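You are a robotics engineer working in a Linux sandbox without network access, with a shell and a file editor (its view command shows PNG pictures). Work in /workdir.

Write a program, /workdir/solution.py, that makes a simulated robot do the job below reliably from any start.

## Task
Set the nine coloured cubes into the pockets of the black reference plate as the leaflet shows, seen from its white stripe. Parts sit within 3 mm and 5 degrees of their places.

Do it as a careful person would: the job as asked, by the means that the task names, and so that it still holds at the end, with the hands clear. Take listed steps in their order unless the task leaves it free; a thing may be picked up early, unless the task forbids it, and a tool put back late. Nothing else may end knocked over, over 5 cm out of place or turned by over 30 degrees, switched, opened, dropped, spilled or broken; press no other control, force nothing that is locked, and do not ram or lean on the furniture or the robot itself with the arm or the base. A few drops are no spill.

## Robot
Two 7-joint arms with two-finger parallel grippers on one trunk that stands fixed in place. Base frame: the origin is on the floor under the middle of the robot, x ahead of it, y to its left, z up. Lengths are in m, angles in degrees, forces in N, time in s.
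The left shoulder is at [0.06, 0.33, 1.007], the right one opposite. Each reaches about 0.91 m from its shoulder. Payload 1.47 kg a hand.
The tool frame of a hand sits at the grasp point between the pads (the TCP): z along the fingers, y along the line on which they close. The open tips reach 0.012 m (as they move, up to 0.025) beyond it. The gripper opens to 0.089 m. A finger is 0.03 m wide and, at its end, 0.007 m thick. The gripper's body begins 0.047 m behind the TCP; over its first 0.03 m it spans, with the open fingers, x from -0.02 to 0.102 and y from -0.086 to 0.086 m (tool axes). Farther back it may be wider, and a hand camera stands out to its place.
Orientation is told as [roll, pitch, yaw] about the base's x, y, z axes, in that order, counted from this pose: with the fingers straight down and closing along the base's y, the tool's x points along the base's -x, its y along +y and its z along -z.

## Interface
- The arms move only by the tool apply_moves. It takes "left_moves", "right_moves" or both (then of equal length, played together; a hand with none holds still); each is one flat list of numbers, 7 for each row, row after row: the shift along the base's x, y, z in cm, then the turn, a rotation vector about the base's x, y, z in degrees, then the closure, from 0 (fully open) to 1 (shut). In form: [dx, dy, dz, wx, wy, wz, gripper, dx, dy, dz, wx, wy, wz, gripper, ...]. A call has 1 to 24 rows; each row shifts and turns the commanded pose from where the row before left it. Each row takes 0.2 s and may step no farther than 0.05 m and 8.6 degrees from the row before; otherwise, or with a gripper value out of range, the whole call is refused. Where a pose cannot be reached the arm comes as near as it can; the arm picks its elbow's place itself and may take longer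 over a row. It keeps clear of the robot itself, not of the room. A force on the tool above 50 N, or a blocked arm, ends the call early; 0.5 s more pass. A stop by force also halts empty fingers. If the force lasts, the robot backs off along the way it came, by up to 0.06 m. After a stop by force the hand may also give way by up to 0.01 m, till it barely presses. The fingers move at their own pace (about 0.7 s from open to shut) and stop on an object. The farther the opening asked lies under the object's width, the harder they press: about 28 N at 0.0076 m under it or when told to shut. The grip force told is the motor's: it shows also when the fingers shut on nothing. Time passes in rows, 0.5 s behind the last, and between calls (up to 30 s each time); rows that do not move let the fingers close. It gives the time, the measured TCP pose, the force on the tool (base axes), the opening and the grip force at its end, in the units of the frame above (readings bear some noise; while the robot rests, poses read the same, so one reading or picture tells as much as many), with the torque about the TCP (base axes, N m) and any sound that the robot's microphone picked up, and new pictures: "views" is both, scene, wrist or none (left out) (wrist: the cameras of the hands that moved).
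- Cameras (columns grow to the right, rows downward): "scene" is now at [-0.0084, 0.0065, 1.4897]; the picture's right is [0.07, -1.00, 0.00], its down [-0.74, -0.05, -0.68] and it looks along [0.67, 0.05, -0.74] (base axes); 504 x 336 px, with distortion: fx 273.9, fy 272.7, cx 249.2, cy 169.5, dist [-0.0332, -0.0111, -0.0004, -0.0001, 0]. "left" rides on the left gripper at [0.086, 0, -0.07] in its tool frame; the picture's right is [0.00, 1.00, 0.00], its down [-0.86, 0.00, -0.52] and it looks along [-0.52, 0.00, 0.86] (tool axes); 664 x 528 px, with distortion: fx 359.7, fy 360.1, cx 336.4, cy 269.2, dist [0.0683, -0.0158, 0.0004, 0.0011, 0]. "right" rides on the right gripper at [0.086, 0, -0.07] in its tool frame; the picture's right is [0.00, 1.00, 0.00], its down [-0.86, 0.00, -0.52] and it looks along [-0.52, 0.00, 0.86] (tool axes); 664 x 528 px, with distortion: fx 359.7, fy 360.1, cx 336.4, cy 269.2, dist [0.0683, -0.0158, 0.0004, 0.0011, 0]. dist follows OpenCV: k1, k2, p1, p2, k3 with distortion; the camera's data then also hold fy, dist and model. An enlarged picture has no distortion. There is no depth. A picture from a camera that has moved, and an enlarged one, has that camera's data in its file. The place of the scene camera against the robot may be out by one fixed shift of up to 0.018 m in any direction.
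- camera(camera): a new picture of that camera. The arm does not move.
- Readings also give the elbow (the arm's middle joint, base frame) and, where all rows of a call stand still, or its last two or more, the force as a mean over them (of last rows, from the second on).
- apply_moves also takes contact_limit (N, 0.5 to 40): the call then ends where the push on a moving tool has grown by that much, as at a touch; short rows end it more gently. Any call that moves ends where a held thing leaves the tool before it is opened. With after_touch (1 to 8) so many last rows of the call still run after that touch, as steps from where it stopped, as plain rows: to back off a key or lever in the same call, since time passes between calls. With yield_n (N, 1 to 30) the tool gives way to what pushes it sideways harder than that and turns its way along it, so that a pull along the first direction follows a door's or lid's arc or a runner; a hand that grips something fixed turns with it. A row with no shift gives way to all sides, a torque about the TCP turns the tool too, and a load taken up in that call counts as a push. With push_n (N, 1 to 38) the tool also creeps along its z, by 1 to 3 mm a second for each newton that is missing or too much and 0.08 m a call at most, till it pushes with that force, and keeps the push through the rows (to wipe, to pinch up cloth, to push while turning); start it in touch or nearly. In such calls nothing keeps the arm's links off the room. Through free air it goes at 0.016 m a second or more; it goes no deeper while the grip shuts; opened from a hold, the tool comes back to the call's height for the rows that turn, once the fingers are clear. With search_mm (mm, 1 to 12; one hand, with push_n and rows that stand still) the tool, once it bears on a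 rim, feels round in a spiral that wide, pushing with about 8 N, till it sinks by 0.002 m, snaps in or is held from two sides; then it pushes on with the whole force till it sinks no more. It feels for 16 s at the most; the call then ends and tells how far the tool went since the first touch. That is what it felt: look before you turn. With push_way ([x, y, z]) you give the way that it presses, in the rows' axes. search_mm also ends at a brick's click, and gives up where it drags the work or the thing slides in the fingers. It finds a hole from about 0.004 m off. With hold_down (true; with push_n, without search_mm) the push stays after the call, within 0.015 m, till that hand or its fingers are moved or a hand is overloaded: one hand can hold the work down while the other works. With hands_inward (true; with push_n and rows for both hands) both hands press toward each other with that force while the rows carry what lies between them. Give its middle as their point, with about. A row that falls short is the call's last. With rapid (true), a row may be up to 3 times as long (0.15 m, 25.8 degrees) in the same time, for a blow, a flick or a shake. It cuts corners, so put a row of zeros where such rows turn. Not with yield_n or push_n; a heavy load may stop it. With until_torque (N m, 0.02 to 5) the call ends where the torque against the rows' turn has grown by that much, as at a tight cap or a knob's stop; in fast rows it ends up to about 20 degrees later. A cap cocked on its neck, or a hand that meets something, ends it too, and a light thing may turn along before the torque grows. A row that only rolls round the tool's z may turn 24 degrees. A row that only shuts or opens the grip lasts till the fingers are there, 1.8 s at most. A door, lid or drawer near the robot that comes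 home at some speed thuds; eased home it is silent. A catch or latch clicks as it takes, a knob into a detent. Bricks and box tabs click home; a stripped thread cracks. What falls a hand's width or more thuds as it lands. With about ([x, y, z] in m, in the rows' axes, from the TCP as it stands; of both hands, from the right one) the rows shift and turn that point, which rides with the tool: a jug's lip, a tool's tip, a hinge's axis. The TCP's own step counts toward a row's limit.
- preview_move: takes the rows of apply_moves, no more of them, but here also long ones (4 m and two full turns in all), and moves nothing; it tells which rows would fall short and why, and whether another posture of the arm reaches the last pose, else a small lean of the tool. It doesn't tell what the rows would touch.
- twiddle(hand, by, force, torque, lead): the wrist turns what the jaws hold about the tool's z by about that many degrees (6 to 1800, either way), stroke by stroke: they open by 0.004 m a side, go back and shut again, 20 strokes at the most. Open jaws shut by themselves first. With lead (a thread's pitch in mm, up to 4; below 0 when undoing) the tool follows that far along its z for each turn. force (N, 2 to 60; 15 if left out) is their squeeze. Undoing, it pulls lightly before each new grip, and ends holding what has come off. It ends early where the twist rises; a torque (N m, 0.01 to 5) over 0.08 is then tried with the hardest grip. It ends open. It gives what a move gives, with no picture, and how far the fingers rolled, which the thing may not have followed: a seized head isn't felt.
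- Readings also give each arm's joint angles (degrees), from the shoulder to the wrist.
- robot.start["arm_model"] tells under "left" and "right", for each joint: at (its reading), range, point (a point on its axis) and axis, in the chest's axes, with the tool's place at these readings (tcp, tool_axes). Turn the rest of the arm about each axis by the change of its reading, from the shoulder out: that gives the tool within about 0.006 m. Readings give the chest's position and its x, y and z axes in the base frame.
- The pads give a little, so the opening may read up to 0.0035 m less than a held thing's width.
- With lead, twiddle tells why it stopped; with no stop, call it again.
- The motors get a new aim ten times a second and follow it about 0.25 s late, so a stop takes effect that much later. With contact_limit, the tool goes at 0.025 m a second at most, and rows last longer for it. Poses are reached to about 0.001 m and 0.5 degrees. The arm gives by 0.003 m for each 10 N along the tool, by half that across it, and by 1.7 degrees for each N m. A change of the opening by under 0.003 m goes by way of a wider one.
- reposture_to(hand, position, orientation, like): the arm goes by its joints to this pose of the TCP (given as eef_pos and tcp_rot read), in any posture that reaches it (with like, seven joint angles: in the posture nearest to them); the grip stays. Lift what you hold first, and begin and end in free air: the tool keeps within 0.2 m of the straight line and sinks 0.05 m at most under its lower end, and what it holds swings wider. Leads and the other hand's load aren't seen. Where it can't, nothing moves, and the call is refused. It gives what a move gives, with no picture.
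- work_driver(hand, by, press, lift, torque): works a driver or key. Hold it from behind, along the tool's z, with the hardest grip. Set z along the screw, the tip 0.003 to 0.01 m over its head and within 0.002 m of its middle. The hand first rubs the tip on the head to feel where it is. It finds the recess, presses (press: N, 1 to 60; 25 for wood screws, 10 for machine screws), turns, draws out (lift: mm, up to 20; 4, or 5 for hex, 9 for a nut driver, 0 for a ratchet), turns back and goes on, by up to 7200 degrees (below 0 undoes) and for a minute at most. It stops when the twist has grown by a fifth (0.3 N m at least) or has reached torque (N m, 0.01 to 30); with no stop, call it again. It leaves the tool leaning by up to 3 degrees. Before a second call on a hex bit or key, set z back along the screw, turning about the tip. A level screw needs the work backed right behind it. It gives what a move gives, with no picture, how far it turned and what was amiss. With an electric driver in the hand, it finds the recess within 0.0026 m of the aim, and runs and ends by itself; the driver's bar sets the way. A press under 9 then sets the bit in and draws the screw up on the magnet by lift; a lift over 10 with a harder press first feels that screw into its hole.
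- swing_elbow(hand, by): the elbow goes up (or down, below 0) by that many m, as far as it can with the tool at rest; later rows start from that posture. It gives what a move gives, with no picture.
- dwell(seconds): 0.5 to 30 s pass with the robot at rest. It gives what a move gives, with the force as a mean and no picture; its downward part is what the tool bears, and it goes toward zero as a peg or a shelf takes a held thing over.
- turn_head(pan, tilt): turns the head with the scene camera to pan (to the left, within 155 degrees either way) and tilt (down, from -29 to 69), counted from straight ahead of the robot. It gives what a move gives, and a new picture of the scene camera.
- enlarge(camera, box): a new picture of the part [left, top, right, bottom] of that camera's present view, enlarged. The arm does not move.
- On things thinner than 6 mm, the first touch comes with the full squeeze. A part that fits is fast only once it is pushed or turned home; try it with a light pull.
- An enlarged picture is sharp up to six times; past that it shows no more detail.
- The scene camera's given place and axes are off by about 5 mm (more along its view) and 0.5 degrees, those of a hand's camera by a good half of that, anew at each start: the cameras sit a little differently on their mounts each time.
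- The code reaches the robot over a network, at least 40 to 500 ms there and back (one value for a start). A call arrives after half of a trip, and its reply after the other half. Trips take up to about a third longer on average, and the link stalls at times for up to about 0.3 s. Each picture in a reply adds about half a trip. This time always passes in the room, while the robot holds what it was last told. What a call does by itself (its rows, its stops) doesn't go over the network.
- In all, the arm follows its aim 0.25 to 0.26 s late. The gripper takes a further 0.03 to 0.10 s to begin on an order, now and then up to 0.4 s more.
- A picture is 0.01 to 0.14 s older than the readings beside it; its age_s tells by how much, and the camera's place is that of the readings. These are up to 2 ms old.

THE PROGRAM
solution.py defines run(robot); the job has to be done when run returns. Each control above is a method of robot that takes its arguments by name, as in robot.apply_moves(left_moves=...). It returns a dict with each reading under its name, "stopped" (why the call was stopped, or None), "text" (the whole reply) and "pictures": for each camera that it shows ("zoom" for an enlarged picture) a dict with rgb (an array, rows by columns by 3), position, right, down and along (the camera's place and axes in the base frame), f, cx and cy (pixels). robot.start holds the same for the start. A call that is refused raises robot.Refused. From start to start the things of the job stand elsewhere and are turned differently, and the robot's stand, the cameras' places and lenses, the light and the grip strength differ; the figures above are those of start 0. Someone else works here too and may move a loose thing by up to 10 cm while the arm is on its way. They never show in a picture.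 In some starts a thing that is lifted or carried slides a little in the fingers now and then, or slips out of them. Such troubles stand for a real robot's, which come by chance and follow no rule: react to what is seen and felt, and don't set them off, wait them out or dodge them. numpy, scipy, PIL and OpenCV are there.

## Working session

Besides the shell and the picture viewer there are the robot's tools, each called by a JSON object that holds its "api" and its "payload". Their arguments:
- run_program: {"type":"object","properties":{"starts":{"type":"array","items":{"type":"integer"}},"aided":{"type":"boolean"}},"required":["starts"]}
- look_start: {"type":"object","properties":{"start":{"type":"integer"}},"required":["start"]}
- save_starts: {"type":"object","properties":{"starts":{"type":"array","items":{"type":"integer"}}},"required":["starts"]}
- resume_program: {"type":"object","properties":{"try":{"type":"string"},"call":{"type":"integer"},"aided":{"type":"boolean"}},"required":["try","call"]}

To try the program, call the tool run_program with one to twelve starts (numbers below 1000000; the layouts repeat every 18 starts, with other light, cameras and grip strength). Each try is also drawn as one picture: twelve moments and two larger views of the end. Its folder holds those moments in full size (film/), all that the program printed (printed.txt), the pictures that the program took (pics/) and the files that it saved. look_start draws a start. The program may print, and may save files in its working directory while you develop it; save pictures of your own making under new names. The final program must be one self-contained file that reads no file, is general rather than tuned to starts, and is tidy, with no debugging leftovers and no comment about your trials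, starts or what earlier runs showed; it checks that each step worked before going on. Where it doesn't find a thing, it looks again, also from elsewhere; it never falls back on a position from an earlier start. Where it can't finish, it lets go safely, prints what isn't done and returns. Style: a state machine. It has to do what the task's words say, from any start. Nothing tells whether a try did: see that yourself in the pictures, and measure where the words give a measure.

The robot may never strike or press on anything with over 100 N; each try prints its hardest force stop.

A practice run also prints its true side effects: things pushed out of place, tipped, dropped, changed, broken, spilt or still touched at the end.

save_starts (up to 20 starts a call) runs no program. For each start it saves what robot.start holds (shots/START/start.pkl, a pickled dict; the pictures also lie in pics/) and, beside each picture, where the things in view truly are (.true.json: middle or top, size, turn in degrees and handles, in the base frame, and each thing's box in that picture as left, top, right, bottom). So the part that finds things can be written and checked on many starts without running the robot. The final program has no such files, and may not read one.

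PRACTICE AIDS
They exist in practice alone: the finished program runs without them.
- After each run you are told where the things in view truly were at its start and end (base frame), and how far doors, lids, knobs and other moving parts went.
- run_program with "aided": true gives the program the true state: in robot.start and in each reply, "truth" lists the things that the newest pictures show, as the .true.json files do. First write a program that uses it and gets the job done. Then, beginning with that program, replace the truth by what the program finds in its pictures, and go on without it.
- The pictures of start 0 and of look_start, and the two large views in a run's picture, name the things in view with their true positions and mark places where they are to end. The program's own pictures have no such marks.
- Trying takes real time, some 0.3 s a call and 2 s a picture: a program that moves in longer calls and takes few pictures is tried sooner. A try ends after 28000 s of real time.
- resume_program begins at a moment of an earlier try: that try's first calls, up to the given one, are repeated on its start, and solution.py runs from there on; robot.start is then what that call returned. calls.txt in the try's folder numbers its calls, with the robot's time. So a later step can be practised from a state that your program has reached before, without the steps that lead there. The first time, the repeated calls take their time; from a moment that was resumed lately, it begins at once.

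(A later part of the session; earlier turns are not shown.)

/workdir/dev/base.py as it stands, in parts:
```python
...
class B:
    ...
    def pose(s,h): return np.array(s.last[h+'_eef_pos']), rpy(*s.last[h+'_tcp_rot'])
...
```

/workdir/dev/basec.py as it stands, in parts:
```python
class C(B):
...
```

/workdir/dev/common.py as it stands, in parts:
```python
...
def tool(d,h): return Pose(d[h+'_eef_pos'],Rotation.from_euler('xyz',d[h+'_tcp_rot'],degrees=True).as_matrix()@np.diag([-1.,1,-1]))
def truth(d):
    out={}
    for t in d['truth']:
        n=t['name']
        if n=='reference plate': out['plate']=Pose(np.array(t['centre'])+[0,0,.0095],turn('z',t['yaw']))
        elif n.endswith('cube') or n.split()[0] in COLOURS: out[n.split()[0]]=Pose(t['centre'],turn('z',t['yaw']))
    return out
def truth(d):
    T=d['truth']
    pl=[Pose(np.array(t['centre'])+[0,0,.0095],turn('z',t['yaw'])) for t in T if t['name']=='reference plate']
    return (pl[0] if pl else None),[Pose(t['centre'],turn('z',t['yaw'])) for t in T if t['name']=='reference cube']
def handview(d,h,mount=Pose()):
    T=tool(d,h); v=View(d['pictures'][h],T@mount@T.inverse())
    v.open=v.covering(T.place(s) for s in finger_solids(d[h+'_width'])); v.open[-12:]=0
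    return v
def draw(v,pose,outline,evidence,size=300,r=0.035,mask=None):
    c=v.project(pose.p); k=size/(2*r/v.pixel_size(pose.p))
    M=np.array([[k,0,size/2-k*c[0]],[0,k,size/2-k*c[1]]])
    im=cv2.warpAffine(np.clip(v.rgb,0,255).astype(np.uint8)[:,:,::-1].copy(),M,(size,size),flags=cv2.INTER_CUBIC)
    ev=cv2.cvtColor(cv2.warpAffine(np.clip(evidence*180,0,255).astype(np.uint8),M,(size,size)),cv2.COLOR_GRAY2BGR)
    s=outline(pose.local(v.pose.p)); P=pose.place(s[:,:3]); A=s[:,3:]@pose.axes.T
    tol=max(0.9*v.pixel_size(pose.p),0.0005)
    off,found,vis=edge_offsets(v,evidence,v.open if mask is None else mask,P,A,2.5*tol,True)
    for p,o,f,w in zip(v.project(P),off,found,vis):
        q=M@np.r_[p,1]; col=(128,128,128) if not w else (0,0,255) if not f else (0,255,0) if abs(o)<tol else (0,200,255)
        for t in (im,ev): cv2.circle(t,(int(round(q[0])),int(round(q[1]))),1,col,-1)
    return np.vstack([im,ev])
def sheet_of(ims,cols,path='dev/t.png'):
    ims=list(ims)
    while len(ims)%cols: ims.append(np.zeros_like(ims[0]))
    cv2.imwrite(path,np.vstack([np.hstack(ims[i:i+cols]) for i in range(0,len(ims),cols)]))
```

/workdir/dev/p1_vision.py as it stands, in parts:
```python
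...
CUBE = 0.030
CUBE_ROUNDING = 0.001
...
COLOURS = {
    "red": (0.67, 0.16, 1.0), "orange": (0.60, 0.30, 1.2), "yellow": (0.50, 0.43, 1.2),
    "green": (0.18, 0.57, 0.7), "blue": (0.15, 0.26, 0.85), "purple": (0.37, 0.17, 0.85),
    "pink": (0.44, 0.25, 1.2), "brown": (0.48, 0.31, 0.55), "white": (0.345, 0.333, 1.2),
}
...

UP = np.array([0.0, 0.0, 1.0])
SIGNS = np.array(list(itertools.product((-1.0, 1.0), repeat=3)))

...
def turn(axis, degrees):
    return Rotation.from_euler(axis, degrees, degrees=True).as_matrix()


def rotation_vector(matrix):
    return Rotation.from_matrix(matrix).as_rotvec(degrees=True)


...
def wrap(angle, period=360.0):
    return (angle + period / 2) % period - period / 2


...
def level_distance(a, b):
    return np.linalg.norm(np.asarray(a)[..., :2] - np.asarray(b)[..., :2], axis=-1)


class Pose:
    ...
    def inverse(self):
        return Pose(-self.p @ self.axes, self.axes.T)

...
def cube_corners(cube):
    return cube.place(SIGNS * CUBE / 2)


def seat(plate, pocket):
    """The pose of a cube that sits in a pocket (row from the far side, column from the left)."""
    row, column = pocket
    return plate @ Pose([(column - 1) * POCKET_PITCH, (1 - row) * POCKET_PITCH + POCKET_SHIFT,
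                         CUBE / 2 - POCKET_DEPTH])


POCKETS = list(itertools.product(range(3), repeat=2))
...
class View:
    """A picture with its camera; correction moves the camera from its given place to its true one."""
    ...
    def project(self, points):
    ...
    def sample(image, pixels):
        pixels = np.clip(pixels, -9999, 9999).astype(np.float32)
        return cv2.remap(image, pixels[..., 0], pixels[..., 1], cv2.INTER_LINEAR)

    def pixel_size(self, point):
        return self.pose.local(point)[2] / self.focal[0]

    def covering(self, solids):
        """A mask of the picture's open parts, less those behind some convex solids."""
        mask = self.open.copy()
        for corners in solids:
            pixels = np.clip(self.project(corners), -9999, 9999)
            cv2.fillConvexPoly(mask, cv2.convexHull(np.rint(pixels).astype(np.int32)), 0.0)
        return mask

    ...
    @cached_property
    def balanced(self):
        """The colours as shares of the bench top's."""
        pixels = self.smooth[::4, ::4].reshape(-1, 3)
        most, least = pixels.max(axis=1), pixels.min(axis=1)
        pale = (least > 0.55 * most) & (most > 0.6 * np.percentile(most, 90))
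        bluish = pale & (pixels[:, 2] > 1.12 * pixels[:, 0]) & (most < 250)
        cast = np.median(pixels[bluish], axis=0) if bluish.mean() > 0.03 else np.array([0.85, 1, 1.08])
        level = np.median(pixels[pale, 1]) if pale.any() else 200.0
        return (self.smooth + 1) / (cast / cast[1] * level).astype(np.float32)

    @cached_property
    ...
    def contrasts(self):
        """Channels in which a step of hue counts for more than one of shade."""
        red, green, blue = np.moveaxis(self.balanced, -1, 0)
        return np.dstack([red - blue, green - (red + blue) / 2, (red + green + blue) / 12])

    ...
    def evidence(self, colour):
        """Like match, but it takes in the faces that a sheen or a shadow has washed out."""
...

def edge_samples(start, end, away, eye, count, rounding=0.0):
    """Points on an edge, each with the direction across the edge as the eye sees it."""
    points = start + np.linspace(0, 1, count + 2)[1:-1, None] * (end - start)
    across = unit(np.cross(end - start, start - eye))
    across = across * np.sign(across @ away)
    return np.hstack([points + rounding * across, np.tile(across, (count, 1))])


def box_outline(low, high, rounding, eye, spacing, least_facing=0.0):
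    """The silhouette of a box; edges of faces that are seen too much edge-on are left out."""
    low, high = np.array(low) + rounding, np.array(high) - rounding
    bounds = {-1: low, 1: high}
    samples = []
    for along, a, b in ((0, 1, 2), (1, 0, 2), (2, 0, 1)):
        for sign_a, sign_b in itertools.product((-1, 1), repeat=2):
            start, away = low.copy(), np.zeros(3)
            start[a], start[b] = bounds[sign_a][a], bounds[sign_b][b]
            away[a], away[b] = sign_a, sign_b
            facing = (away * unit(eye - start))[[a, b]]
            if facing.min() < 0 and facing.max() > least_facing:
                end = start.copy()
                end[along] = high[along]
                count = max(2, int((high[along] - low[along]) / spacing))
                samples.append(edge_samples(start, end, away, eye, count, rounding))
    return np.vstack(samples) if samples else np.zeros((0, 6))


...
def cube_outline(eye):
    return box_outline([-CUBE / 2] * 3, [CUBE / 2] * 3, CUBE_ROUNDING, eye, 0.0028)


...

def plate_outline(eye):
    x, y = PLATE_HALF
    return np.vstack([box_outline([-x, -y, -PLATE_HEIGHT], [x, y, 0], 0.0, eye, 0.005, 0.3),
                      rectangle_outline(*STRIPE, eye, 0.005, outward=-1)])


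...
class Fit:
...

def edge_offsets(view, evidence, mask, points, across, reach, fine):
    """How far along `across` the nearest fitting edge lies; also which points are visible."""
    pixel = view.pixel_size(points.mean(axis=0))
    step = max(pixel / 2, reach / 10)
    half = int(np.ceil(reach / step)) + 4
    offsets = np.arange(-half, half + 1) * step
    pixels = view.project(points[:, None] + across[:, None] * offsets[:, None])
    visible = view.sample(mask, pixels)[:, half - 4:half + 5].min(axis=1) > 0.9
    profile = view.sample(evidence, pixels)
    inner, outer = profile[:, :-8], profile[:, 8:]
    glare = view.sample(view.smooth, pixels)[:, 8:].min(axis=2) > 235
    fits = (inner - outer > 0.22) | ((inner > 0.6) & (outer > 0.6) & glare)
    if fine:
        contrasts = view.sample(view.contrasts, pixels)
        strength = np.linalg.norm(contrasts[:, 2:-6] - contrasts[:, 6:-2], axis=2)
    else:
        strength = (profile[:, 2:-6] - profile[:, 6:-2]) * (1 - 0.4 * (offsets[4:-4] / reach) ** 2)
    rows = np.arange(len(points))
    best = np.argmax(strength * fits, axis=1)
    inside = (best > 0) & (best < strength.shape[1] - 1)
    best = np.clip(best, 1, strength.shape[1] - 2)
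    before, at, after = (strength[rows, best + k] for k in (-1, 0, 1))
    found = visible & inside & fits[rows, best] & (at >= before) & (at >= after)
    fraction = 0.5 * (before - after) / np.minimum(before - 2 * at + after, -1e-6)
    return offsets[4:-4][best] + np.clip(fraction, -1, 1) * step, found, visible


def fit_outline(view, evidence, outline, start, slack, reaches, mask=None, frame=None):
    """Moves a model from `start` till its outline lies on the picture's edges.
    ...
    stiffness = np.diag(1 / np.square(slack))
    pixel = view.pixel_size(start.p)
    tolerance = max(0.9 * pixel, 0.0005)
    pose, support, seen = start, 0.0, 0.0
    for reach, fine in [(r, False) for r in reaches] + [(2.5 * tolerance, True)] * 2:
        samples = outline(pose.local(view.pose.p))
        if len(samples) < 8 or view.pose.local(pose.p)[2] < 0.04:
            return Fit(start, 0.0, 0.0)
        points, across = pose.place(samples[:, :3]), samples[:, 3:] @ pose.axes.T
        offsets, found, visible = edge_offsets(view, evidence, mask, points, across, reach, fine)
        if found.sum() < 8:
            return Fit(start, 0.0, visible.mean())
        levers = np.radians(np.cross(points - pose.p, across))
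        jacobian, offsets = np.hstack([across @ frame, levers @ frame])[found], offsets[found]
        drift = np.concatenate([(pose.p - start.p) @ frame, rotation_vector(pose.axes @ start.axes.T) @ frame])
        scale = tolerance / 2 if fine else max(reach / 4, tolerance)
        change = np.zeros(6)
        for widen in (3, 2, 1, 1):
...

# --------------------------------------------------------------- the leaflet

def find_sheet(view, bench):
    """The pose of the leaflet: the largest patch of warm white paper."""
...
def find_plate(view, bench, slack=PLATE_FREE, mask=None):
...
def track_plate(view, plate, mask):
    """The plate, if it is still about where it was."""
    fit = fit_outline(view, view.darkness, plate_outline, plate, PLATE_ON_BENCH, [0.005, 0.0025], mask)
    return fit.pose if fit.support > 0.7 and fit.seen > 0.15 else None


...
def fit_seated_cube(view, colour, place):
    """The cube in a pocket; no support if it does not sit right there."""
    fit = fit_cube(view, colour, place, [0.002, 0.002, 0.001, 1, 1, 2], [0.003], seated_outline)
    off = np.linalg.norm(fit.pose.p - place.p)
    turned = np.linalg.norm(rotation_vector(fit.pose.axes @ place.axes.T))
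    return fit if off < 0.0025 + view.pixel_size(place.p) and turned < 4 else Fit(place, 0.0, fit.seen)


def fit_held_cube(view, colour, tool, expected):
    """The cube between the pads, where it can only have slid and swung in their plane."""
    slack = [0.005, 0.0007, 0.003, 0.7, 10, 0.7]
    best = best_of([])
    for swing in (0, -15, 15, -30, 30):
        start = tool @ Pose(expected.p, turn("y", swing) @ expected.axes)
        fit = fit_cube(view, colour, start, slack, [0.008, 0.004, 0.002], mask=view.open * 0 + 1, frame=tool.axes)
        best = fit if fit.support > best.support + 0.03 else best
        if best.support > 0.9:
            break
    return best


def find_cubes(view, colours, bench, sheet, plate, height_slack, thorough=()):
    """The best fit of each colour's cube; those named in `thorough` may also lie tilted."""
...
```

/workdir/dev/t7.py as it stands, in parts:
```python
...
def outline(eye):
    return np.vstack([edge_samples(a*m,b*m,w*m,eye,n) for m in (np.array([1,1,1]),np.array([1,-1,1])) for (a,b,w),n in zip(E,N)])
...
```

```bash
cd /workdir; python - <<'E'
s=open('dev/p1_vision.py').read()
s=s.replace('''# --------------------------------------------------------------- the leaflet
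''','''# Edges of a wide open finger as its hand's camera sees them: start, end and the way out.
FINGER_EDGES = np.array([
    [(-0.011, 0.0432, -0.022), (-0.011, 0.0434, 0.008), (-1, -1, 0)],
    [(-0.008, 0.0462, 0.0125), (0.008, 0.0462, 0.0125), (0, -1, 1)],
    [(0.011, 0.0485, 0.0148), (0.011, 0.0530, 0.0148), (1, 0, 1)],
    [(0.011, 0.0557, -0.002), (0.011, 0.0557, 0.012), (1, 1, 0)]])


def fingers_outline(eye):
    return np.vstack([edge_samples(*(edge * (1, side, 1)), eye, count)
                      for side in (1, -1) for edge, count in zip(FINGER_EDGES, (12, 8, 4, 8))])


def find_mount(view, tool):
    """The correction, in the tool's frame, that puts the open fingers where the picture has them."""
    fit = fit_outline(view, view.darkness, fingers_outline, tool, [0.004, 0.004, 0.005, 0.25, 0.25, 0.25],
                      [0.008, 0.005, 0.003, 0.0015], frame=tool.axes)
    return Fit(fit.pose.inverse() @ tool, fit.support, fit.seen)


# --------------------------------------------------------------- the leaflet
''')
open('dev/p1_vision.py','w').write(s)
E
cat > dev/t8.py <<'E'
from common import *
stats={c:[] for c in COLOURS}; bad=[]; errs=[]
for s in range(1,10):
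    log=pickle.load(open(f'runs/006_start{s}/log.pkl','rb')); tp,tc=truth(log[0])
    v=View(log[1]['pictures']['zoom'],Pose()); C=Pose(tp.p-find_plate(v,.85).p)
    sheet=find_sheet(View(log[1]['pictures']['zoom'],C),.85)
    for k in (0,1,2,3):
        v=View(list(log[k]['pictures'].values())[0],C); t=time.time()
        f=find_cubes(v,COLOURS,.85,sheet,tp,0.004); t2=time.time()
        o=[]
        for c,x in f.items():
            if x.merit<.4: o.append(c[:2]+' --'); continue
            n=min(tc,key=lambda q:np.linalg.norm(q.p-x.pose.p)); e=x.pose.p-n.p
            o.append('%s %.2f %s'%(c[:2],x.merit,'XX' if np.linalg.norm(e)>.02 else '%.0f/%.0f'%(np.linalg.norm(e)*1000,abs(wrap(x.pose.yaw-n.yaw,90)))))
        if k>0: print(s,k,'%.1fmm %.1fs'%(v.pixel_size(tp.p)*1000,t2-t),'|'.join(o))
E
python dev/t8.py
```

```text
1 1 2.4mm 0.3s re 1.00 8/0|or 1.00 4/0|ye 1.00 7/2|gr 0.96 9/0|bl 1.00 9/1|pu 1.00 8/0|pi 1.00 8/2|br 1.00 6/1|wh 0.85 4/1
1 2 1.4mm 0.5s re 1.00 7/0|or 1.00 4/1|ye 0.94 6/2|gr 1.00 8/0|bl 0.76 8/1|pu 1.00 5/1|pi 1.00 9/2|br 1.00 4/0|wh 0.83 4/1
1 3 1.4mm 0.4s re 1.00 7/0|or 1.00 4/1|ye --|gr 1.00 7/0|bl 1.00 8/1|pu 1.00 5/0|pi 1.00 9/0|br 0.98 4/0|wh 0.50 XX
2 1 2.5mm 0.3s re 1.00 6/4|or 1.00 8/1|ye 1.00 5/1|gr 0.93 10/0|bl 1.00 8/3|pu 0.91 7/2|pi 1.00 3/1|br 1.00 8/4|wh 0.85 5/2
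2 2 1.5mm 0.4s re 1.00 9/2|or 1.00 7/0|ye 1.00 7/2|gr 0.94 11/1|bl --|pu 0.89 5/0|pi 1.00 4/0|br --|wh 0.43 XX
2 3 1.5mm 0.3s re 1.00 8/1|or 1.00 8/0|ye 1.00 6/1|gr 0.94 11/1|bl 1.00 11/2|pu 0.85 6/0|pi 1.00 4/0|br 1.00 12/2|wh 0.93 5/1
3 1 2.6mm 0.3s re 1.00 8/4|or 1.00 5/0|ye 1.00 4/0|gr 1.00 9/2|bl 1.00 6/0|pu 1.00 7/1|pi 0.89 7/0|br 0.94 6/6|wh 1.00 6/1
3 2 1.5mm 0.3s re 1.00 8/0|or 1.00 7/1|ye 1.00 5/1|gr 0.87 7/0|bl 1.00 5/1|pu 1.00 4/0|pi 1.00 7/1|br 0.98 8/1|wh 1.00 7/1
3 3 1.5mm 0.3s re 1.00 8/1|or 1.00 7/0|ye 1.00 5/1|gr 0.96 10/0|bl 1.00 5/0|pu 1.00 5/0|pi 1.00 7/1|br 1.00 10/2|wh 1.00 8/1
4 1 2.3mm 0.5s re 1.00 4/1|or 1.00 6/2|ye 1.00 6/0|gr 0.96 5/2|bl 0.93 7/1|pu 1.00 9/1|pi 0.93 7/1|br 0.93 4/7|wh 0.80 10/0
4 2 1.4mm 0.5s re 0.92 4/0|or 0.98 6/1|ye 1.00 4/0|gr 1.00 4/2|bl 0.87 6/1|pu --|pi 0.93 5/1|br 0.83 11/2|wh 0.84 7/0
4 3 1.4mm 0.3s re 0.96 5/0|or 0.98 6/1|ye 1.00 4/0|gr 1.00 4/1|bl 0.83 6/0|pu 1.00 9/1|pi 0.98 5/1|br --|wh 0.91 8/0
5 1 2.7mm 0.5s re 0.98 8/1|or 1.00 7/1|ye 1.00 4/1|gr 1.00 5/0|bl 1.00 5/1|pu 1.00 2/2|pi 1.00 5/2|br 1.00 5/2|wh 0.80 1/6
5 2 1.6mm 0.5s re 0.98 5/0|or 1.00 7/0|ye --|gr 1.00 3/0|bl --|pu 1.00 2/1|pi --|br --|wh 0.41 XX
5 3 1.6mm 0.4s re 1.00 5/0|or 1.00 5/0|ye 1.00 5/0|gr 1.00 3/0|bl 1.00 5/0|pu 1.00 2/1|pi 1.00 6/0|br 1.00 5/1|wh 0.85 2/0
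6 1 2.9mm 0.5s re 1.00 4/0|or 0.96 10/2|ye 1.00 6/7|gr 1.00 9/1|bl 1.00 5/2|pu 0.98 14/2|pi 1.00 9/0|br 0.98 11/6|wh 0.67 11/1
6 2 1.7mm 0.6s re 1.00 9/1|or 1.00 7/1|ye 1.00 7/0|gr 1.00 7/0|bl 1.00 6/1|pu 0.81 11/1|pi 0.74 9/0|br 1.00 9/0|wh 0.72 XX
6 3 1.7mm 0.4s re 1.00 9/1|or 1.00 9/0|ye 1.00 7/0|gr 1.00 8/1|bl 1.00 6/0|pu 0.81 10/1|pi 0.98 10/1|br 1.00 9/2|wh 0.85 9/1
7 1 2.8mm 0.6s re 0.98 12/1|or 1.00 10/1|ye 1.00 9/2|gr 1.00 9/1|bl 1.00 4/1|pu 1.00 4/2|pi 0.98 11/0|br 0.78 7/9|wh 0.80 12/1
7 2 1.7mm 0.5s re --|or 1.00 11/1|ye 1.00 8/1|gr 1.00 8/1|bl 1.00 4/1|pu 0.96 4/0|pi --|br 0.74 7/2|wh 0.40 XX
7 3 1.7mm 0.4s re 1.00 10/0|or 1.00 10/0|ye 1.00 9/2|gr 1.00 8/1|bl 1.00 4/0|pu 1.00 4/0|pi 1.00 12/0|br 0.74 6/2|wh 0.91 12/1
8 1 2.6mm 0.4s re 0.98 16/5|or 0.93 14/8|ye 1.00 8/4|gr 1.00 8/0|bl 1.00 7/5|pu 0.87 13/2|pi 0.98 8/0|br 0.80 8/4|wh 0.91 7/1
8 2 1.6mm 0.5s re 0.78 13/1|or --|ye 1.00 11/1|gr 1.00 7/0|bl --|pu 0.85 10/0|pi 1.00 7/0|br 0.74 9/2|wh 0.43 XX
8 3 1.6mm 0.6s re 1.00 15/0|or 0.81 13/1|ye 1.00 9/3|gr 1.00 7/1|bl 0.94 8/2|pu 0.83 9/1|pi 1.00 7/0|br 0.74 9/1|wh 0.65 10/4
9 1 2.1mm 0.4s re 1.00 8/1|or 1.00 10/2|ye 1.00 13/2|gr 1.00 5/2|bl 1.00 8/1|pu 0.94 9/0|pi 1.00 7/0|br 1.00 6/3|wh 0.93 8/2
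9 2 1.3mm 0.5s re 0.93 8/0|or --|ye --|gr 0.87 4/1|bl 1.00 6/0|pu 0.81 7/0|pi 0.98 6/0|br 1.00 5/2|wh --
9 3 1.3mm 0.4s re 0.94 9/0|or 1.00 9/1|ye 0.98 13/1|gr 0.89 3/1|bl 1.00 6/1|pu 0.83 7/0|pi 1.00 6/0|br 0.94 4/1|wh 0.94 8/1
```

```bash
cd /workdir; cat > dev/t8.py <<'E'
from common import *
for s in range(1,10):
    log=pickle.load(open(f'runs/006_start{s}/log.pkl','rb')); tp,tc=truth(log[0])
    for kp in (1,2):
        v=View(log[kp]['pictures']['zoom'],Pose()); C=Pose(tp.p-find_plate(v,.85).p)
        sheet=find_sheet(View(log[1]['pictures']['zoom'],C),.85)
        v=View(log[1]['pictures']['zoom'],C)
        f=find_cubes(v,COLOURS,.85,sheet,tp,0.001)
        E=np.array([x.pose.p-min(tc,key=lambda q:np.linalg.norm(q.p-x.pose.p)).p for x in f.values()])*1000
        print(s,kp,C.p*1000,'mean',E.mean(0),'sd',E.std(0),'%.2f'%min(x.merit for x in f.values()))
E
python dev/t8.py
cat > dev/t9.py <<'E'
from common import *
log=pickle.load(open('runs/005_start0/log.pkl','rb'))
st=pickle.load(open('shots/0/start.pkl','rb')); v=handview(st,'left'); v.open[:]=1
M=find_mount(v,tool(st,'left')); print(M.support,(M.pose.place([.086,0,-.07])-[.086,0,-.07])*1000); M=M.pose
pl=find_plate(handview(log[48],'left',M),.85); print(pl.p*1000,pl.yaw,pl.tilt)
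ims=[]; seated=[]
for c,ks,pk in [('yellow',(3,4,5,7,8),None),('brown',(12,13,14,16,17,18),None),('red',(22,23,24,26,27,28),None),('pink',(32,33,34,36,37,38),None),('white',(42,43,44,46,47),None)]:
    for k in ks:
        d=log[k]; T=tool(d,'left'); v=handview(d,'left',M); t=time.time()
        if k==ks[-1]:
            p=track_plate(v,pl,v.covering(cube_corners(x) for x in seated)) or pl
            place=min((seat(p,q) for q in POCKETS),key=lambda x:level_distance(x.p,T.p)); f=fit_seated_cube(v,c,place); seated.append(place)
            print(c,k,'seated %.2f %.2f'%(f.support,f.seen),(f.pose.p-place.p)*1000); ims.append(draw(v,f.pose,seated_outline,v.evidence(c),250)); continue
        lean=-tool(log[ks[0]],'left').tilt if tool(log[ks[0]],'left').tilt>3 else 0
        f=fit_held_cube(v,c,T,Pose([0,0,.026],turn('y',-lean)))
        L=T.inverse()@f.pose
        p=track_plate(v,pl,v.covering([cube_corners(x) for x in seated+[f.pose]]))
        o=''
        if p is not None:
            place=min((seat(p,q) for q in POCKETS),key=lambda x:level_distance(x.p,T.p))
            o='plate %s %.2f  cube-seat %s yaw %.1f tilt %.1f'%((p.p-pl.p)*1000,p.yaw-pl.yaw,(f.pose.p-place.p)*1000,wrap(f.pose.yaw-p.yaw,90),f.pose.tilt)
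        print(c,k,'%.2f'%f.support,L.p*1000,rotation_vector(L.axes),o,'%.2fs'%(time.time()-t))
        if k==ks[2]: ims.append(draw(v,f.pose,cube_outline,v.evidence(c),250,mask=v.open*0+1))
sheet_of(ims,5)
E
python dev/t9.py
```

```text
1 1 [-8.1 -4.3 24.6] mean [ 0.6 -4.9  0.4] sd [1.9 1.9 1.8] 0.85
1 2 [-8.  -3.9 24.4] mean [ 0.5 -4.5  0.4] sd [1.9 1.9 1.8] 0.85
2 1 [-11.   -1.9   0.9] mean [-1.2 -2.5  0.3] sd [1.8 0.7 1.8] 0.85
2 2 [-10.2  -1.3   0.2] mean [-1.2 -1.8  0.3] sd [1.8 0.6 1.8] 0.85
3 1 [-17.1  -2.5   4.5] mean [ 0.2 -4.6 -0. ] sd [2.4 1.  1.9] 0.87
3 2 [-16.2  -1.4   3.6] mean [ 0.4 -3.5 -0. ] sd [2.3 0.9 1.9] 0.87
4 1 [13.9  5.8  5.8] mean [ 1.9 -4.1 -0.4] sd [1.6 0.8 1.9] 0.78
4 2 [12.3  5.6  7.9] mean [ 1.7 -4.4 -0.4] sd [1.8 1.2 1.9] 0.81
5 1 [-16.5   7.    3.7] mean [-2.1 -2.3  0.5] sd [2.5 1.4 1.9] 0.74
5 2 [-14.5   7.3   2. ] mean [-1.7 -1.6  0.4] sd [2.4 1.1 1.9] 0.72
6 1 [-21.6  -9.8   6.3] mean [-0.7 -5.4 -0.4] sd [3.9 1.9 1.9] 0.67
6 2 [-21.5  -9.4   6.4] mean [-0.4 -5.1 -0.4] sd [3.9 1.9 1.9] 0.67
7 1 [-3.1  4.2 11.2] mean [-5.9 -4.6 -0.1] sd [3.3 2.2 2. ] 0.80
7 2 [-3.4  4.6 11.9] mean [-5.5 -4.5 -0.1] sd [3.2 2.2 2. ] 0.80
8 1 [ -5.8 -17.5  -1.1] mean [ 2.  -6.6  0.1] sd [3.2 1.4 2. ] 0.80
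8 2 [ -3.3 -16.1  -3.4] mean [ 2.3 -4.6  0. ] sd [2.9 1.1 2. ] 0.81
9 1 [ -1.4 -15.5  12.1] mean [ 0.7 -5.5 -0.1] sd [2.  1.6 1.8] 0.91
9 2 [ -1.1 -15.   11.9] mean [ 0.8 -5.  -0.1] sd [1.9 1.6 1.8] 0.89
0.9375 [ 4.4 -2.1 -7.7]
[583.7 269.8 868.3] 172.1142508196509 0.2795050384287393
yellow 3 1.00 [-0.7 -0.3 25.9] [0.2 2.7 0. ]  0.13s
yellow 4 0.85 [ 0.5 -0.4 24.5] [-0.2  1.7  0.7] plate [ 1.3 -0.5  0.3] 0.11  cube-seat [-1.   1.1 50.9] yaw -0.9 tilt 1.7 0.13s
yellow 5 0.85 [ 0.4 -0.5 24.7] [-0.1  3.2  0.7] plate [ 1.5 -0.3  0.7] 0.07  cube-seat [-1.   1.8 14.7] yaw -0.9 tilt 3.0 0.13s
yellow 7 0.67 [-0.7 -0.7 24.1] [  0.3 -21.5   0.1] plate [ 1.8 -0.   0.9] 0.06  cube-seat [-0.3  0.3  0.6] yaw -0.4 tilt 21.7 0.13s
yellow 8 seated 1.00 1.00 [-1.5  0.9  1.5]
brown 12 0.91 [-1.3 -0.2 28.1] [ 0.1 10.8 -0.1] plate [0.7 4.7 0.2] 0.16  cube-seat [  11.3 -168.3   57.5] yaw 19.9 tilt 0.7 0.12s
brown 13 0.93 [-0.7 -0.5 27.8] [ 0.4 10.9  0.2] plate [ 1.8 -0.4 -0.2] -0.13  cube-seat [ 0.4  0.6 50.6] yaw -0.4 tilt 0.8 0.13s
brown 14 0.93 [-0.1 -0.3 27.1] [ 0.2 14.1  0. ] plate [ 2.2 -0.4  0.2] -0.17  cube-seat [-1.1  0.9 16. ] yaw -0.1 tilt 4.0 0.13s
brown 16 0.94 [-1.4 -0.6 28.4] [0.3 5.4 0.2] plate [ 2.6 -0.7  0.3] -0.19  cube-seat [0.6 0.2 9.3] yaw -0.3 tilt 4.7 0.12s
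brown 17 0.67 [-2.4 -0.2 29. ] [ 0.   7.5 -0.1] plate [ 2.3 -0.4  0.4] -0.16  cube-seat [ 1.1  0.6 -1.1] yaw 0.1 tilt 2.6 0.13s
brown 18 seated 1.00 1.00 [-2.   1.1  1.7]
red 22 0.98 [-0.6 -0.5 24.4] [0.3 1.7 0.1]  0.11s
red 23 0.91 [-0.3 -0.5 23.9] [0.6 4.5 0.5] plate [ 0.  -1.4  0.1] -0.10  cube-seat [ 3.4  2.1 49.7] yaw -0.6 tilt 4.8 0.12s
red 24 0.91 [-0.2 -0.7 24. ] [ 0.2 -1.2  0.5] plate [ 0.6 -0.4  0.5] -0.02  cube-seat [ 3.   0.7 13.7] yaw -0.7 tilt 1.0 0.12s
red 26 0.93 [-0.1 -0.7 24.1] [ 0.3 -3.   0.6] plate [ 0.6 -0.7  0.7] -0.03  cube-seat [ 3.9  0.5 10.8] yaw -0.8 tilt 2.8 0.12s
red 27 0.67 [-0.7 -0.6 22.7] [  0.3 -23.5   0.1] plate [ 0.6 -0.5  0.8] -0.07  cube-seat [ 0.2 -0.6  1. ] yaw -0.1 tilt 23.1 0.14s
red 28 seated 1.00 1.00 [-1.6 -0.1  2.3]
pink 32 0.83 [ 1.3 -0.4 24.9] [-0.1 -1.2  0.4]  0.13s
pink 33 0.87 [ 1.9 -0.9 24.5] [0.  0.1 0.8] plate [ 0.2 -0.6  0.5] 0.03  cube-seat [-3.2  4.9 50.1] yaw -1.0 tilt 0.1 0.13s
pink 34 0.87 [ 1.7 -0.3 24.7] [0.  0.5 0.7] plate [-0.1 -0.5  0.6] 0.03  cube-seat [-1.4  3.9 14. ] yaw -0.9 tilt 0.3 0.13s
pink 36 0.89 [ 1.8 -0.5 24.6] [-0.2 -0.3  0.7] plate [-0.1 -0.5  0.8] -0.00  cube-seat [ 0.1  3.3 11.7] yaw -0.9 tilt 0.5 0.13s
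pink 37 0.69 [ 0.7 -0.6 24.1] [  0.2 -21.7   0.4] plate [ 0.2 -0.6  1.2] -0.01  cube-seat [1.  0.7 0.8] yaw -0.6 tilt 21.8 0.14s
pink 38 seated 1.00 1.00 [-0.3  1.2  2.1]
white 42 0.70 [-0.2 -0.2 28.3] [ 0.1 11.4 -0.3]  0.11s
white 43 0.72 [ 0.1 -0.5 27.3] [ 0.3 16.6 -0.1] plate [-0.2 -0.   0.8] 0.04  cube-seat [ 1.9  1.1 50.5] yaw -0.1 tilt 6.5 0.11s
white 44 0.89 [ 0.5 -0.7 27. ] [0.2 7.7 0.1] plate [ 0.1 -0.3  1. ] -0.03  cube-seat [ 0.1  1.2 14.4] yaw -0.3 tilt 2.4 0.11s
white 46 0.72 [-1.5 -0.3 23.5] [-0.1 34.5 -0.2] plate [0.7 0.2 0.8] 0.03  cube-seat [1.4 0.4 3.9] yaw -0.1 tilt 24.5 0.11s
white 47 seated 1.00 1.00 [-0.6  0.5  1.4]
```

View /workdir/dev/t.png

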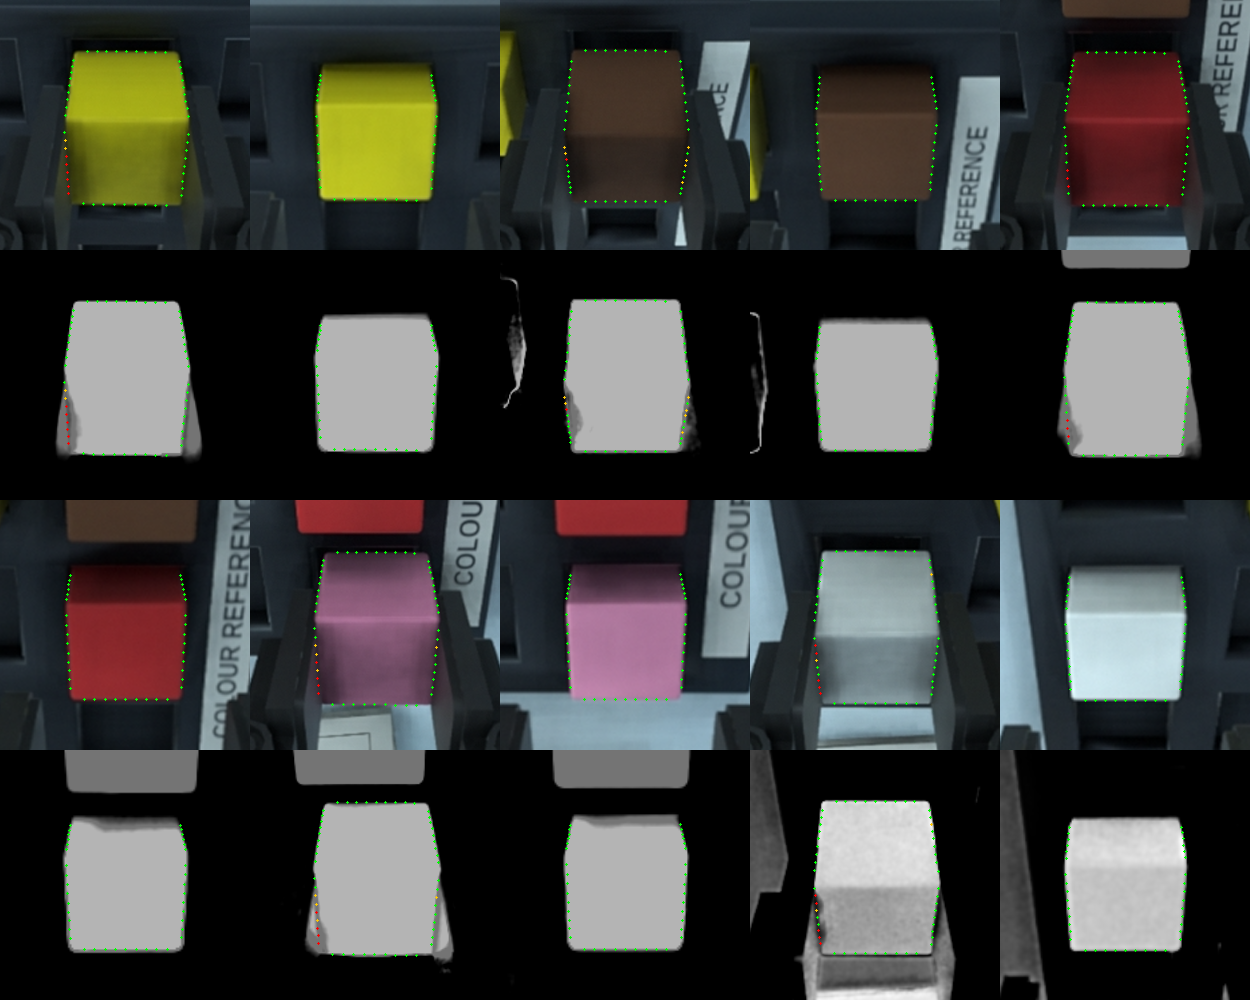

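```bash
cd /workdir; python - <<'E'
s=open('dev/p1_vision.py').read()
s=s.replace('''def edge_samples(start, end, away, eye, count, rounding=0.0):
    """Points on an edge, each with the direction across the edge as the eye sees it."""''','''def edge_samples(start, end, away, eye, count, rounding=0.0, ridge=False):
    """Rows of a point on an edge, the way across it as the eye sees it, and 1 if it lies within the outline."""''')
s=s.replace("    return np.hstack([points + rounding * across, np.tile(across, (count, 1))])","    return np.hstack([points + rounding * across, np.tile([*across, ridge], (count, 1))])")
s=s.replace("np.zeros((0, 6))","np.zeros((0, 7))")
s=s.replace('''def plate_outline(''','''def held_outline(eye):
    """What the pads leave clear of a cube whose x faces the camera, and the ridge that shows its swing."""
    samples, half = cube_outline(eye), CUBE / 2 - CUBE_ROUNDING / 3
    clear = (np.abs(samples[:, 1]) < 0.0135) | (samples[:, 0] > 0.0125)
    ends = np.array([[half, -0.012, -half], [half, 0.012, -half]])
    return np.vstack([samples[clear], edge_samples(*ends, UP, eye, 8, ridge=True)])


def plate_outline(''')
old=s[s.index("def edge_offsets"):s.index("    rows = np.arange(len(points))")]
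new='''def edge_offsets(view, evidence, mask, points, across, ridges, reach, fine):
    """How far along `across` the nearest fitting edge lies; also which points are visible."""
    pixel = view.pixel_size(points.mean(axis=0))
    step = max(pixel / 2, reach / 10)
    half = int(np.ceil(reach / step)) + 4
    offsets = np.arange(-half, half + 1) * step
    pixels = view.project(points[:, None] + across[:, None] * offsets[:, None])
    visible = view.sample(mask, pixels)[:, half - 4:half + 5].min(axis=1) > 0.9
    profile, contrasts = view.sample(evidence, pixels), view.sample(view.contrasts, pixels)
    inner, outer = profile[:, :-8], profile[:, 8:]
    within = np.minimum(inner, outer) > 0.6
    glare = view.sample(view.smooth, pixels)[:, 8:].min(axis=2) > 235
    fits = np.where(ridges[:, None], within, (inner - outer > 0.22) | (within & glare))
    strength = np.where(ridges[:, None] | fine, np.linalg.norm(contrasts[:, 2:-6] - contrasts[:, 6:-2], axis=2),
                        (profile[:, 2:-6] - profile[:, 6:-2]) * (1 - 0.4 * (offsets[4:-4] / reach) ** 2))
'''
s=s.replace(old,new)
s=s.replace('''samples[:, 3:] @ pose.axes.T
        offsets, found, visible = edge_offsets(view, evidence, mask, points, across, reach, fine)''','''samples[:, 3:6] @ pose.axes.T
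        offsets, found, visible = edge_offsets(view, evidence, mask, points, across, samples[:, 6] > 0, reach, fine)''')
s=s.replace("[0.008, 0.004, 0.002], mask=view.open * 0 + 1, frame=tool.axes)","[0.008, 0.004, 0.002], held_outline,\n                       mask=np.ones_like(view.open), frame=tool.axes)")
s=s.replace("red, green, blue = np.moveaxis(self.balanced, -1, 0)","red, green, blue = np.moveaxis(cv2.GaussianBlur((self.rgb / self.white) ** GAMMA, (0, 0), 0.8), -1, 0)")
s=s.replace('''    def balanced(self):
        """The colours as shares of the bench top's."""
''','''    def white(self):
        """The colour of the bench top."""
''').replace('''        return (self.smooth + 1) / (cast / cast[1] * level).astype(np.float32)
''','''        return (cast / cast[1] * level).astype(np.float32)

    @cached_property
    def balanced(self):
        return (self.smooth + 1) / self.white
''').replace("\nUP = np.array","GAMMA = 1.0\n\nUP = np.array")
open('dev/p1_vision.py','w').write(s)
c=open('dev/common.py').read()
c=c.replace("A=s[:,3:]@","A=s[:,3:6]@").replace("P,A,2.5*tol","P,A,s[:,6]>0,2.5*tol")
open('dev/common.py','w').write(c)
E
cat > dev/t9.py <<'E'
from common import *
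import p1_vision
log=pickle.load(open('runs/005_start0/log.pkl','rb'))
st=pickle.load(open('shots/0/start.pkl','rb')); v=handview(st,'left'); v.open[:]=1
M=find_mount(v,tool(st,'left')).pose
for p1_vision.GAMMA in (1,1.6,2.2):
  pl=find_plate(handview(log[48],'left',M),.85); print('G',p1_vision.GAMMA,pl.p*1000,pl.yaw,pl.tilt)
  ims=[]; seated=[]
  for c,ks,pk in [('yellow',(3,4,5,8),None),('brown',(12,13,14,16,18),None),('red',(22,23,24,26,28),None),('pink',(32,33,34,36,38),None),('white',(42,43,44,47),None)]:
    o=c[:3]
    for k in ks:
        d=log[k]; T=tool(d,'left'); v=handview(d,'left',M); t=time.time()
        if k==ks[-1]:
            p=track_plate(v,pl,v.covering(cube_corners(x) for x in seated)) or pl
            place=min((seat(p,q) for q in POCKETS),key=lambda x:level_distance(x.p,T.p)); f=fit_seated_cube(v,c,place); seated.append(place)
            print(o,'seated',(f.pose.p-place.p)*1000); continue
        lean=-tool(log[ks[0]],'left').tilt if tool(log[ks[0]],'left').tilt>3 else 0
        f=fit_held_cube(v,c,T,Pose([0,0,.026],turn('y',-lean)))
        L=T.inverse()@f.pose
        o+=' | %.2f %s %.1f'%(f.support,L.p*1000,rotation_vector(L.axes)[1])
E
python dev/t9.py
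```

```text
G 1 [583.7 269.8 868.3] 172.1142508763835 0.2795046371838645
yel | 1.00 [-0.5 -0.3 25.8] 1.6 | 1.00 [ 0.9 -0.3 24.1] 2.0 | 1.00 [ 0.7 -0.3 24.5] 2.3 seated [-1.5  0.9  1.5]
bro | 0.93 [-0.8 -0.2 27.2] 11.1 | 0.93 [ 0.4 -0.5 26.4] 11.6 | 0.95 [ 0.7 -0.3 26.3] 11.5 | 0.93 [ 0.4 -0.6 25.9] 11.5 seated [-2.   1.1  1.7]
red | 0.98 [-0.5 -0.5 24.3] 1.2 | 1.00 [ 0.  -0.5 23.7] 1.7 | 0.95 [ 0.6 -0.5 22.9] 1.9 | 0.93 [ 0.6 -0.5 22.9] 1.9 seated [-1.6 -0.1  2.3]
pin | 1.00 [ 1.2 -0.2 24.9] 1.7 | 1.00 [ 1.9 -0.7 24.5] 2.0 | 1.00 [ 1.7 -0.1 24.6] 2.1 | 1.00 [ 1.7 -0.3 24.4] 2.1 seated [-0.3  1.2  2.1]
whi | 0.82 [ 0.7 -0.4 26.7] 11.1 | 0.80 [ 0.6 -0.5 26.5] 11.4 | 1.00 [ 1.3 -0.6 25.8] 11.2 seated [-0.6  0.5  1.4]
G 1.6 [583.7 269.8 868.5] 172.09319723339095 0.2911878821845401
yel | 1.00 [-0.  -0.3 25.1] 1.4 | 1.00 [ 0.2 -0.2 24.8] 1.9 | 1.00 [-0.  -0.3 25.2] 2.1 seated [-0.8  0.6  0.3]
bro | 0.82 [ 0.  -0.2 26.3] 11.1 | 0.91 [ 0.2 -0.5 26.5] 11.0 | 0.86 [ 0.3 -0.3 26.6] 11.2 | 0.89 [-0.2 -0.6 26.5] 11.1 seated [-1.2  1.   0.7]
red | 0.98 [ 0.2 -0.5 23.5] 1.2 | 1.00 [ 0.3 -0.3 23.3] 1.4 | 0.93 [ 0.1 -0.5 23.4] 1.7 | 0.93 [ 0.  -0.5 23.5] 1.8 seated [-1.  -0.3  1.1]
pin | 0.98 [ 1.  -0.2 25. ] 1.5 | 1.00 [ 1.5 -0.6 24.7] 1.7 | 1.00 [ 1.2 -0.2 25. ] 1.8 | 0.95 [ 1.3 -0.3 24.7] 1.8 seated [0.4 1.1 0.8]
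whi | 0.82 [ 0.7 -0.4 26.7] 10.7 | 0.80 [ 0.2 -0.5 26.9] 11.3 | 1.00 [ 0.9 -0.5 26.1] 11.0 seated [-0.2  0.4  0.6]
G 2.2 [583.6 269.8 868.7] 172.0706438286596 0.29869117339920337
yel | 1.00 [ 0.5 -0.3 24.4] 1.2 | 1.00 [-0.1 -0.2 25.1] 1.9 | 1.00 [-0.3 -0.3 25.5] 2.0 seated [-0.4  0.5 -0.4]
bro | 0.75 [ 0.6 -0.3 25.9] 11.1 | 0.82 [ 0.1 -0.5 26.6] 10.7 | 0.82 [ 0.1 -0.3 26.9] 11.1 | 0.89 [-0.5 -0.6 26.8] 10.9 seated [-0.7  0.8 -0. ]
red | 0.98 [ 0.5 -0.5 23.3] 1.3 | 0.86 [ 0.3 -0.2 23.1] 1.1 | 0.93 [-0.3 -0.5 23.9] 1.6 | 0.93 [-0.4 -0.5 24. ] 1.7 seated [-0.5 -0.4 -0. ]
pin | 0.93 [ 0.8 -0.2 25.1] 1.3 | 1.00 [ 1.2 -0.6 25. ] 1.5 | 1.00 [ 0.9 -0.2 25.3] 1.7 | 0.95 [ 1.1 -0.3 25. ] 1.7 seated [ 1.1  0.9 -0.4]
whi | 0.77 [ 0.5 -0.4 26.8] 10.4 | 0.80 [-0.1 -0.5 27.3] 11.2 | 1.00 [ 0.6 -0.6 26.4] 10.9 seated [ 0.2  0.4 -0. ]
```

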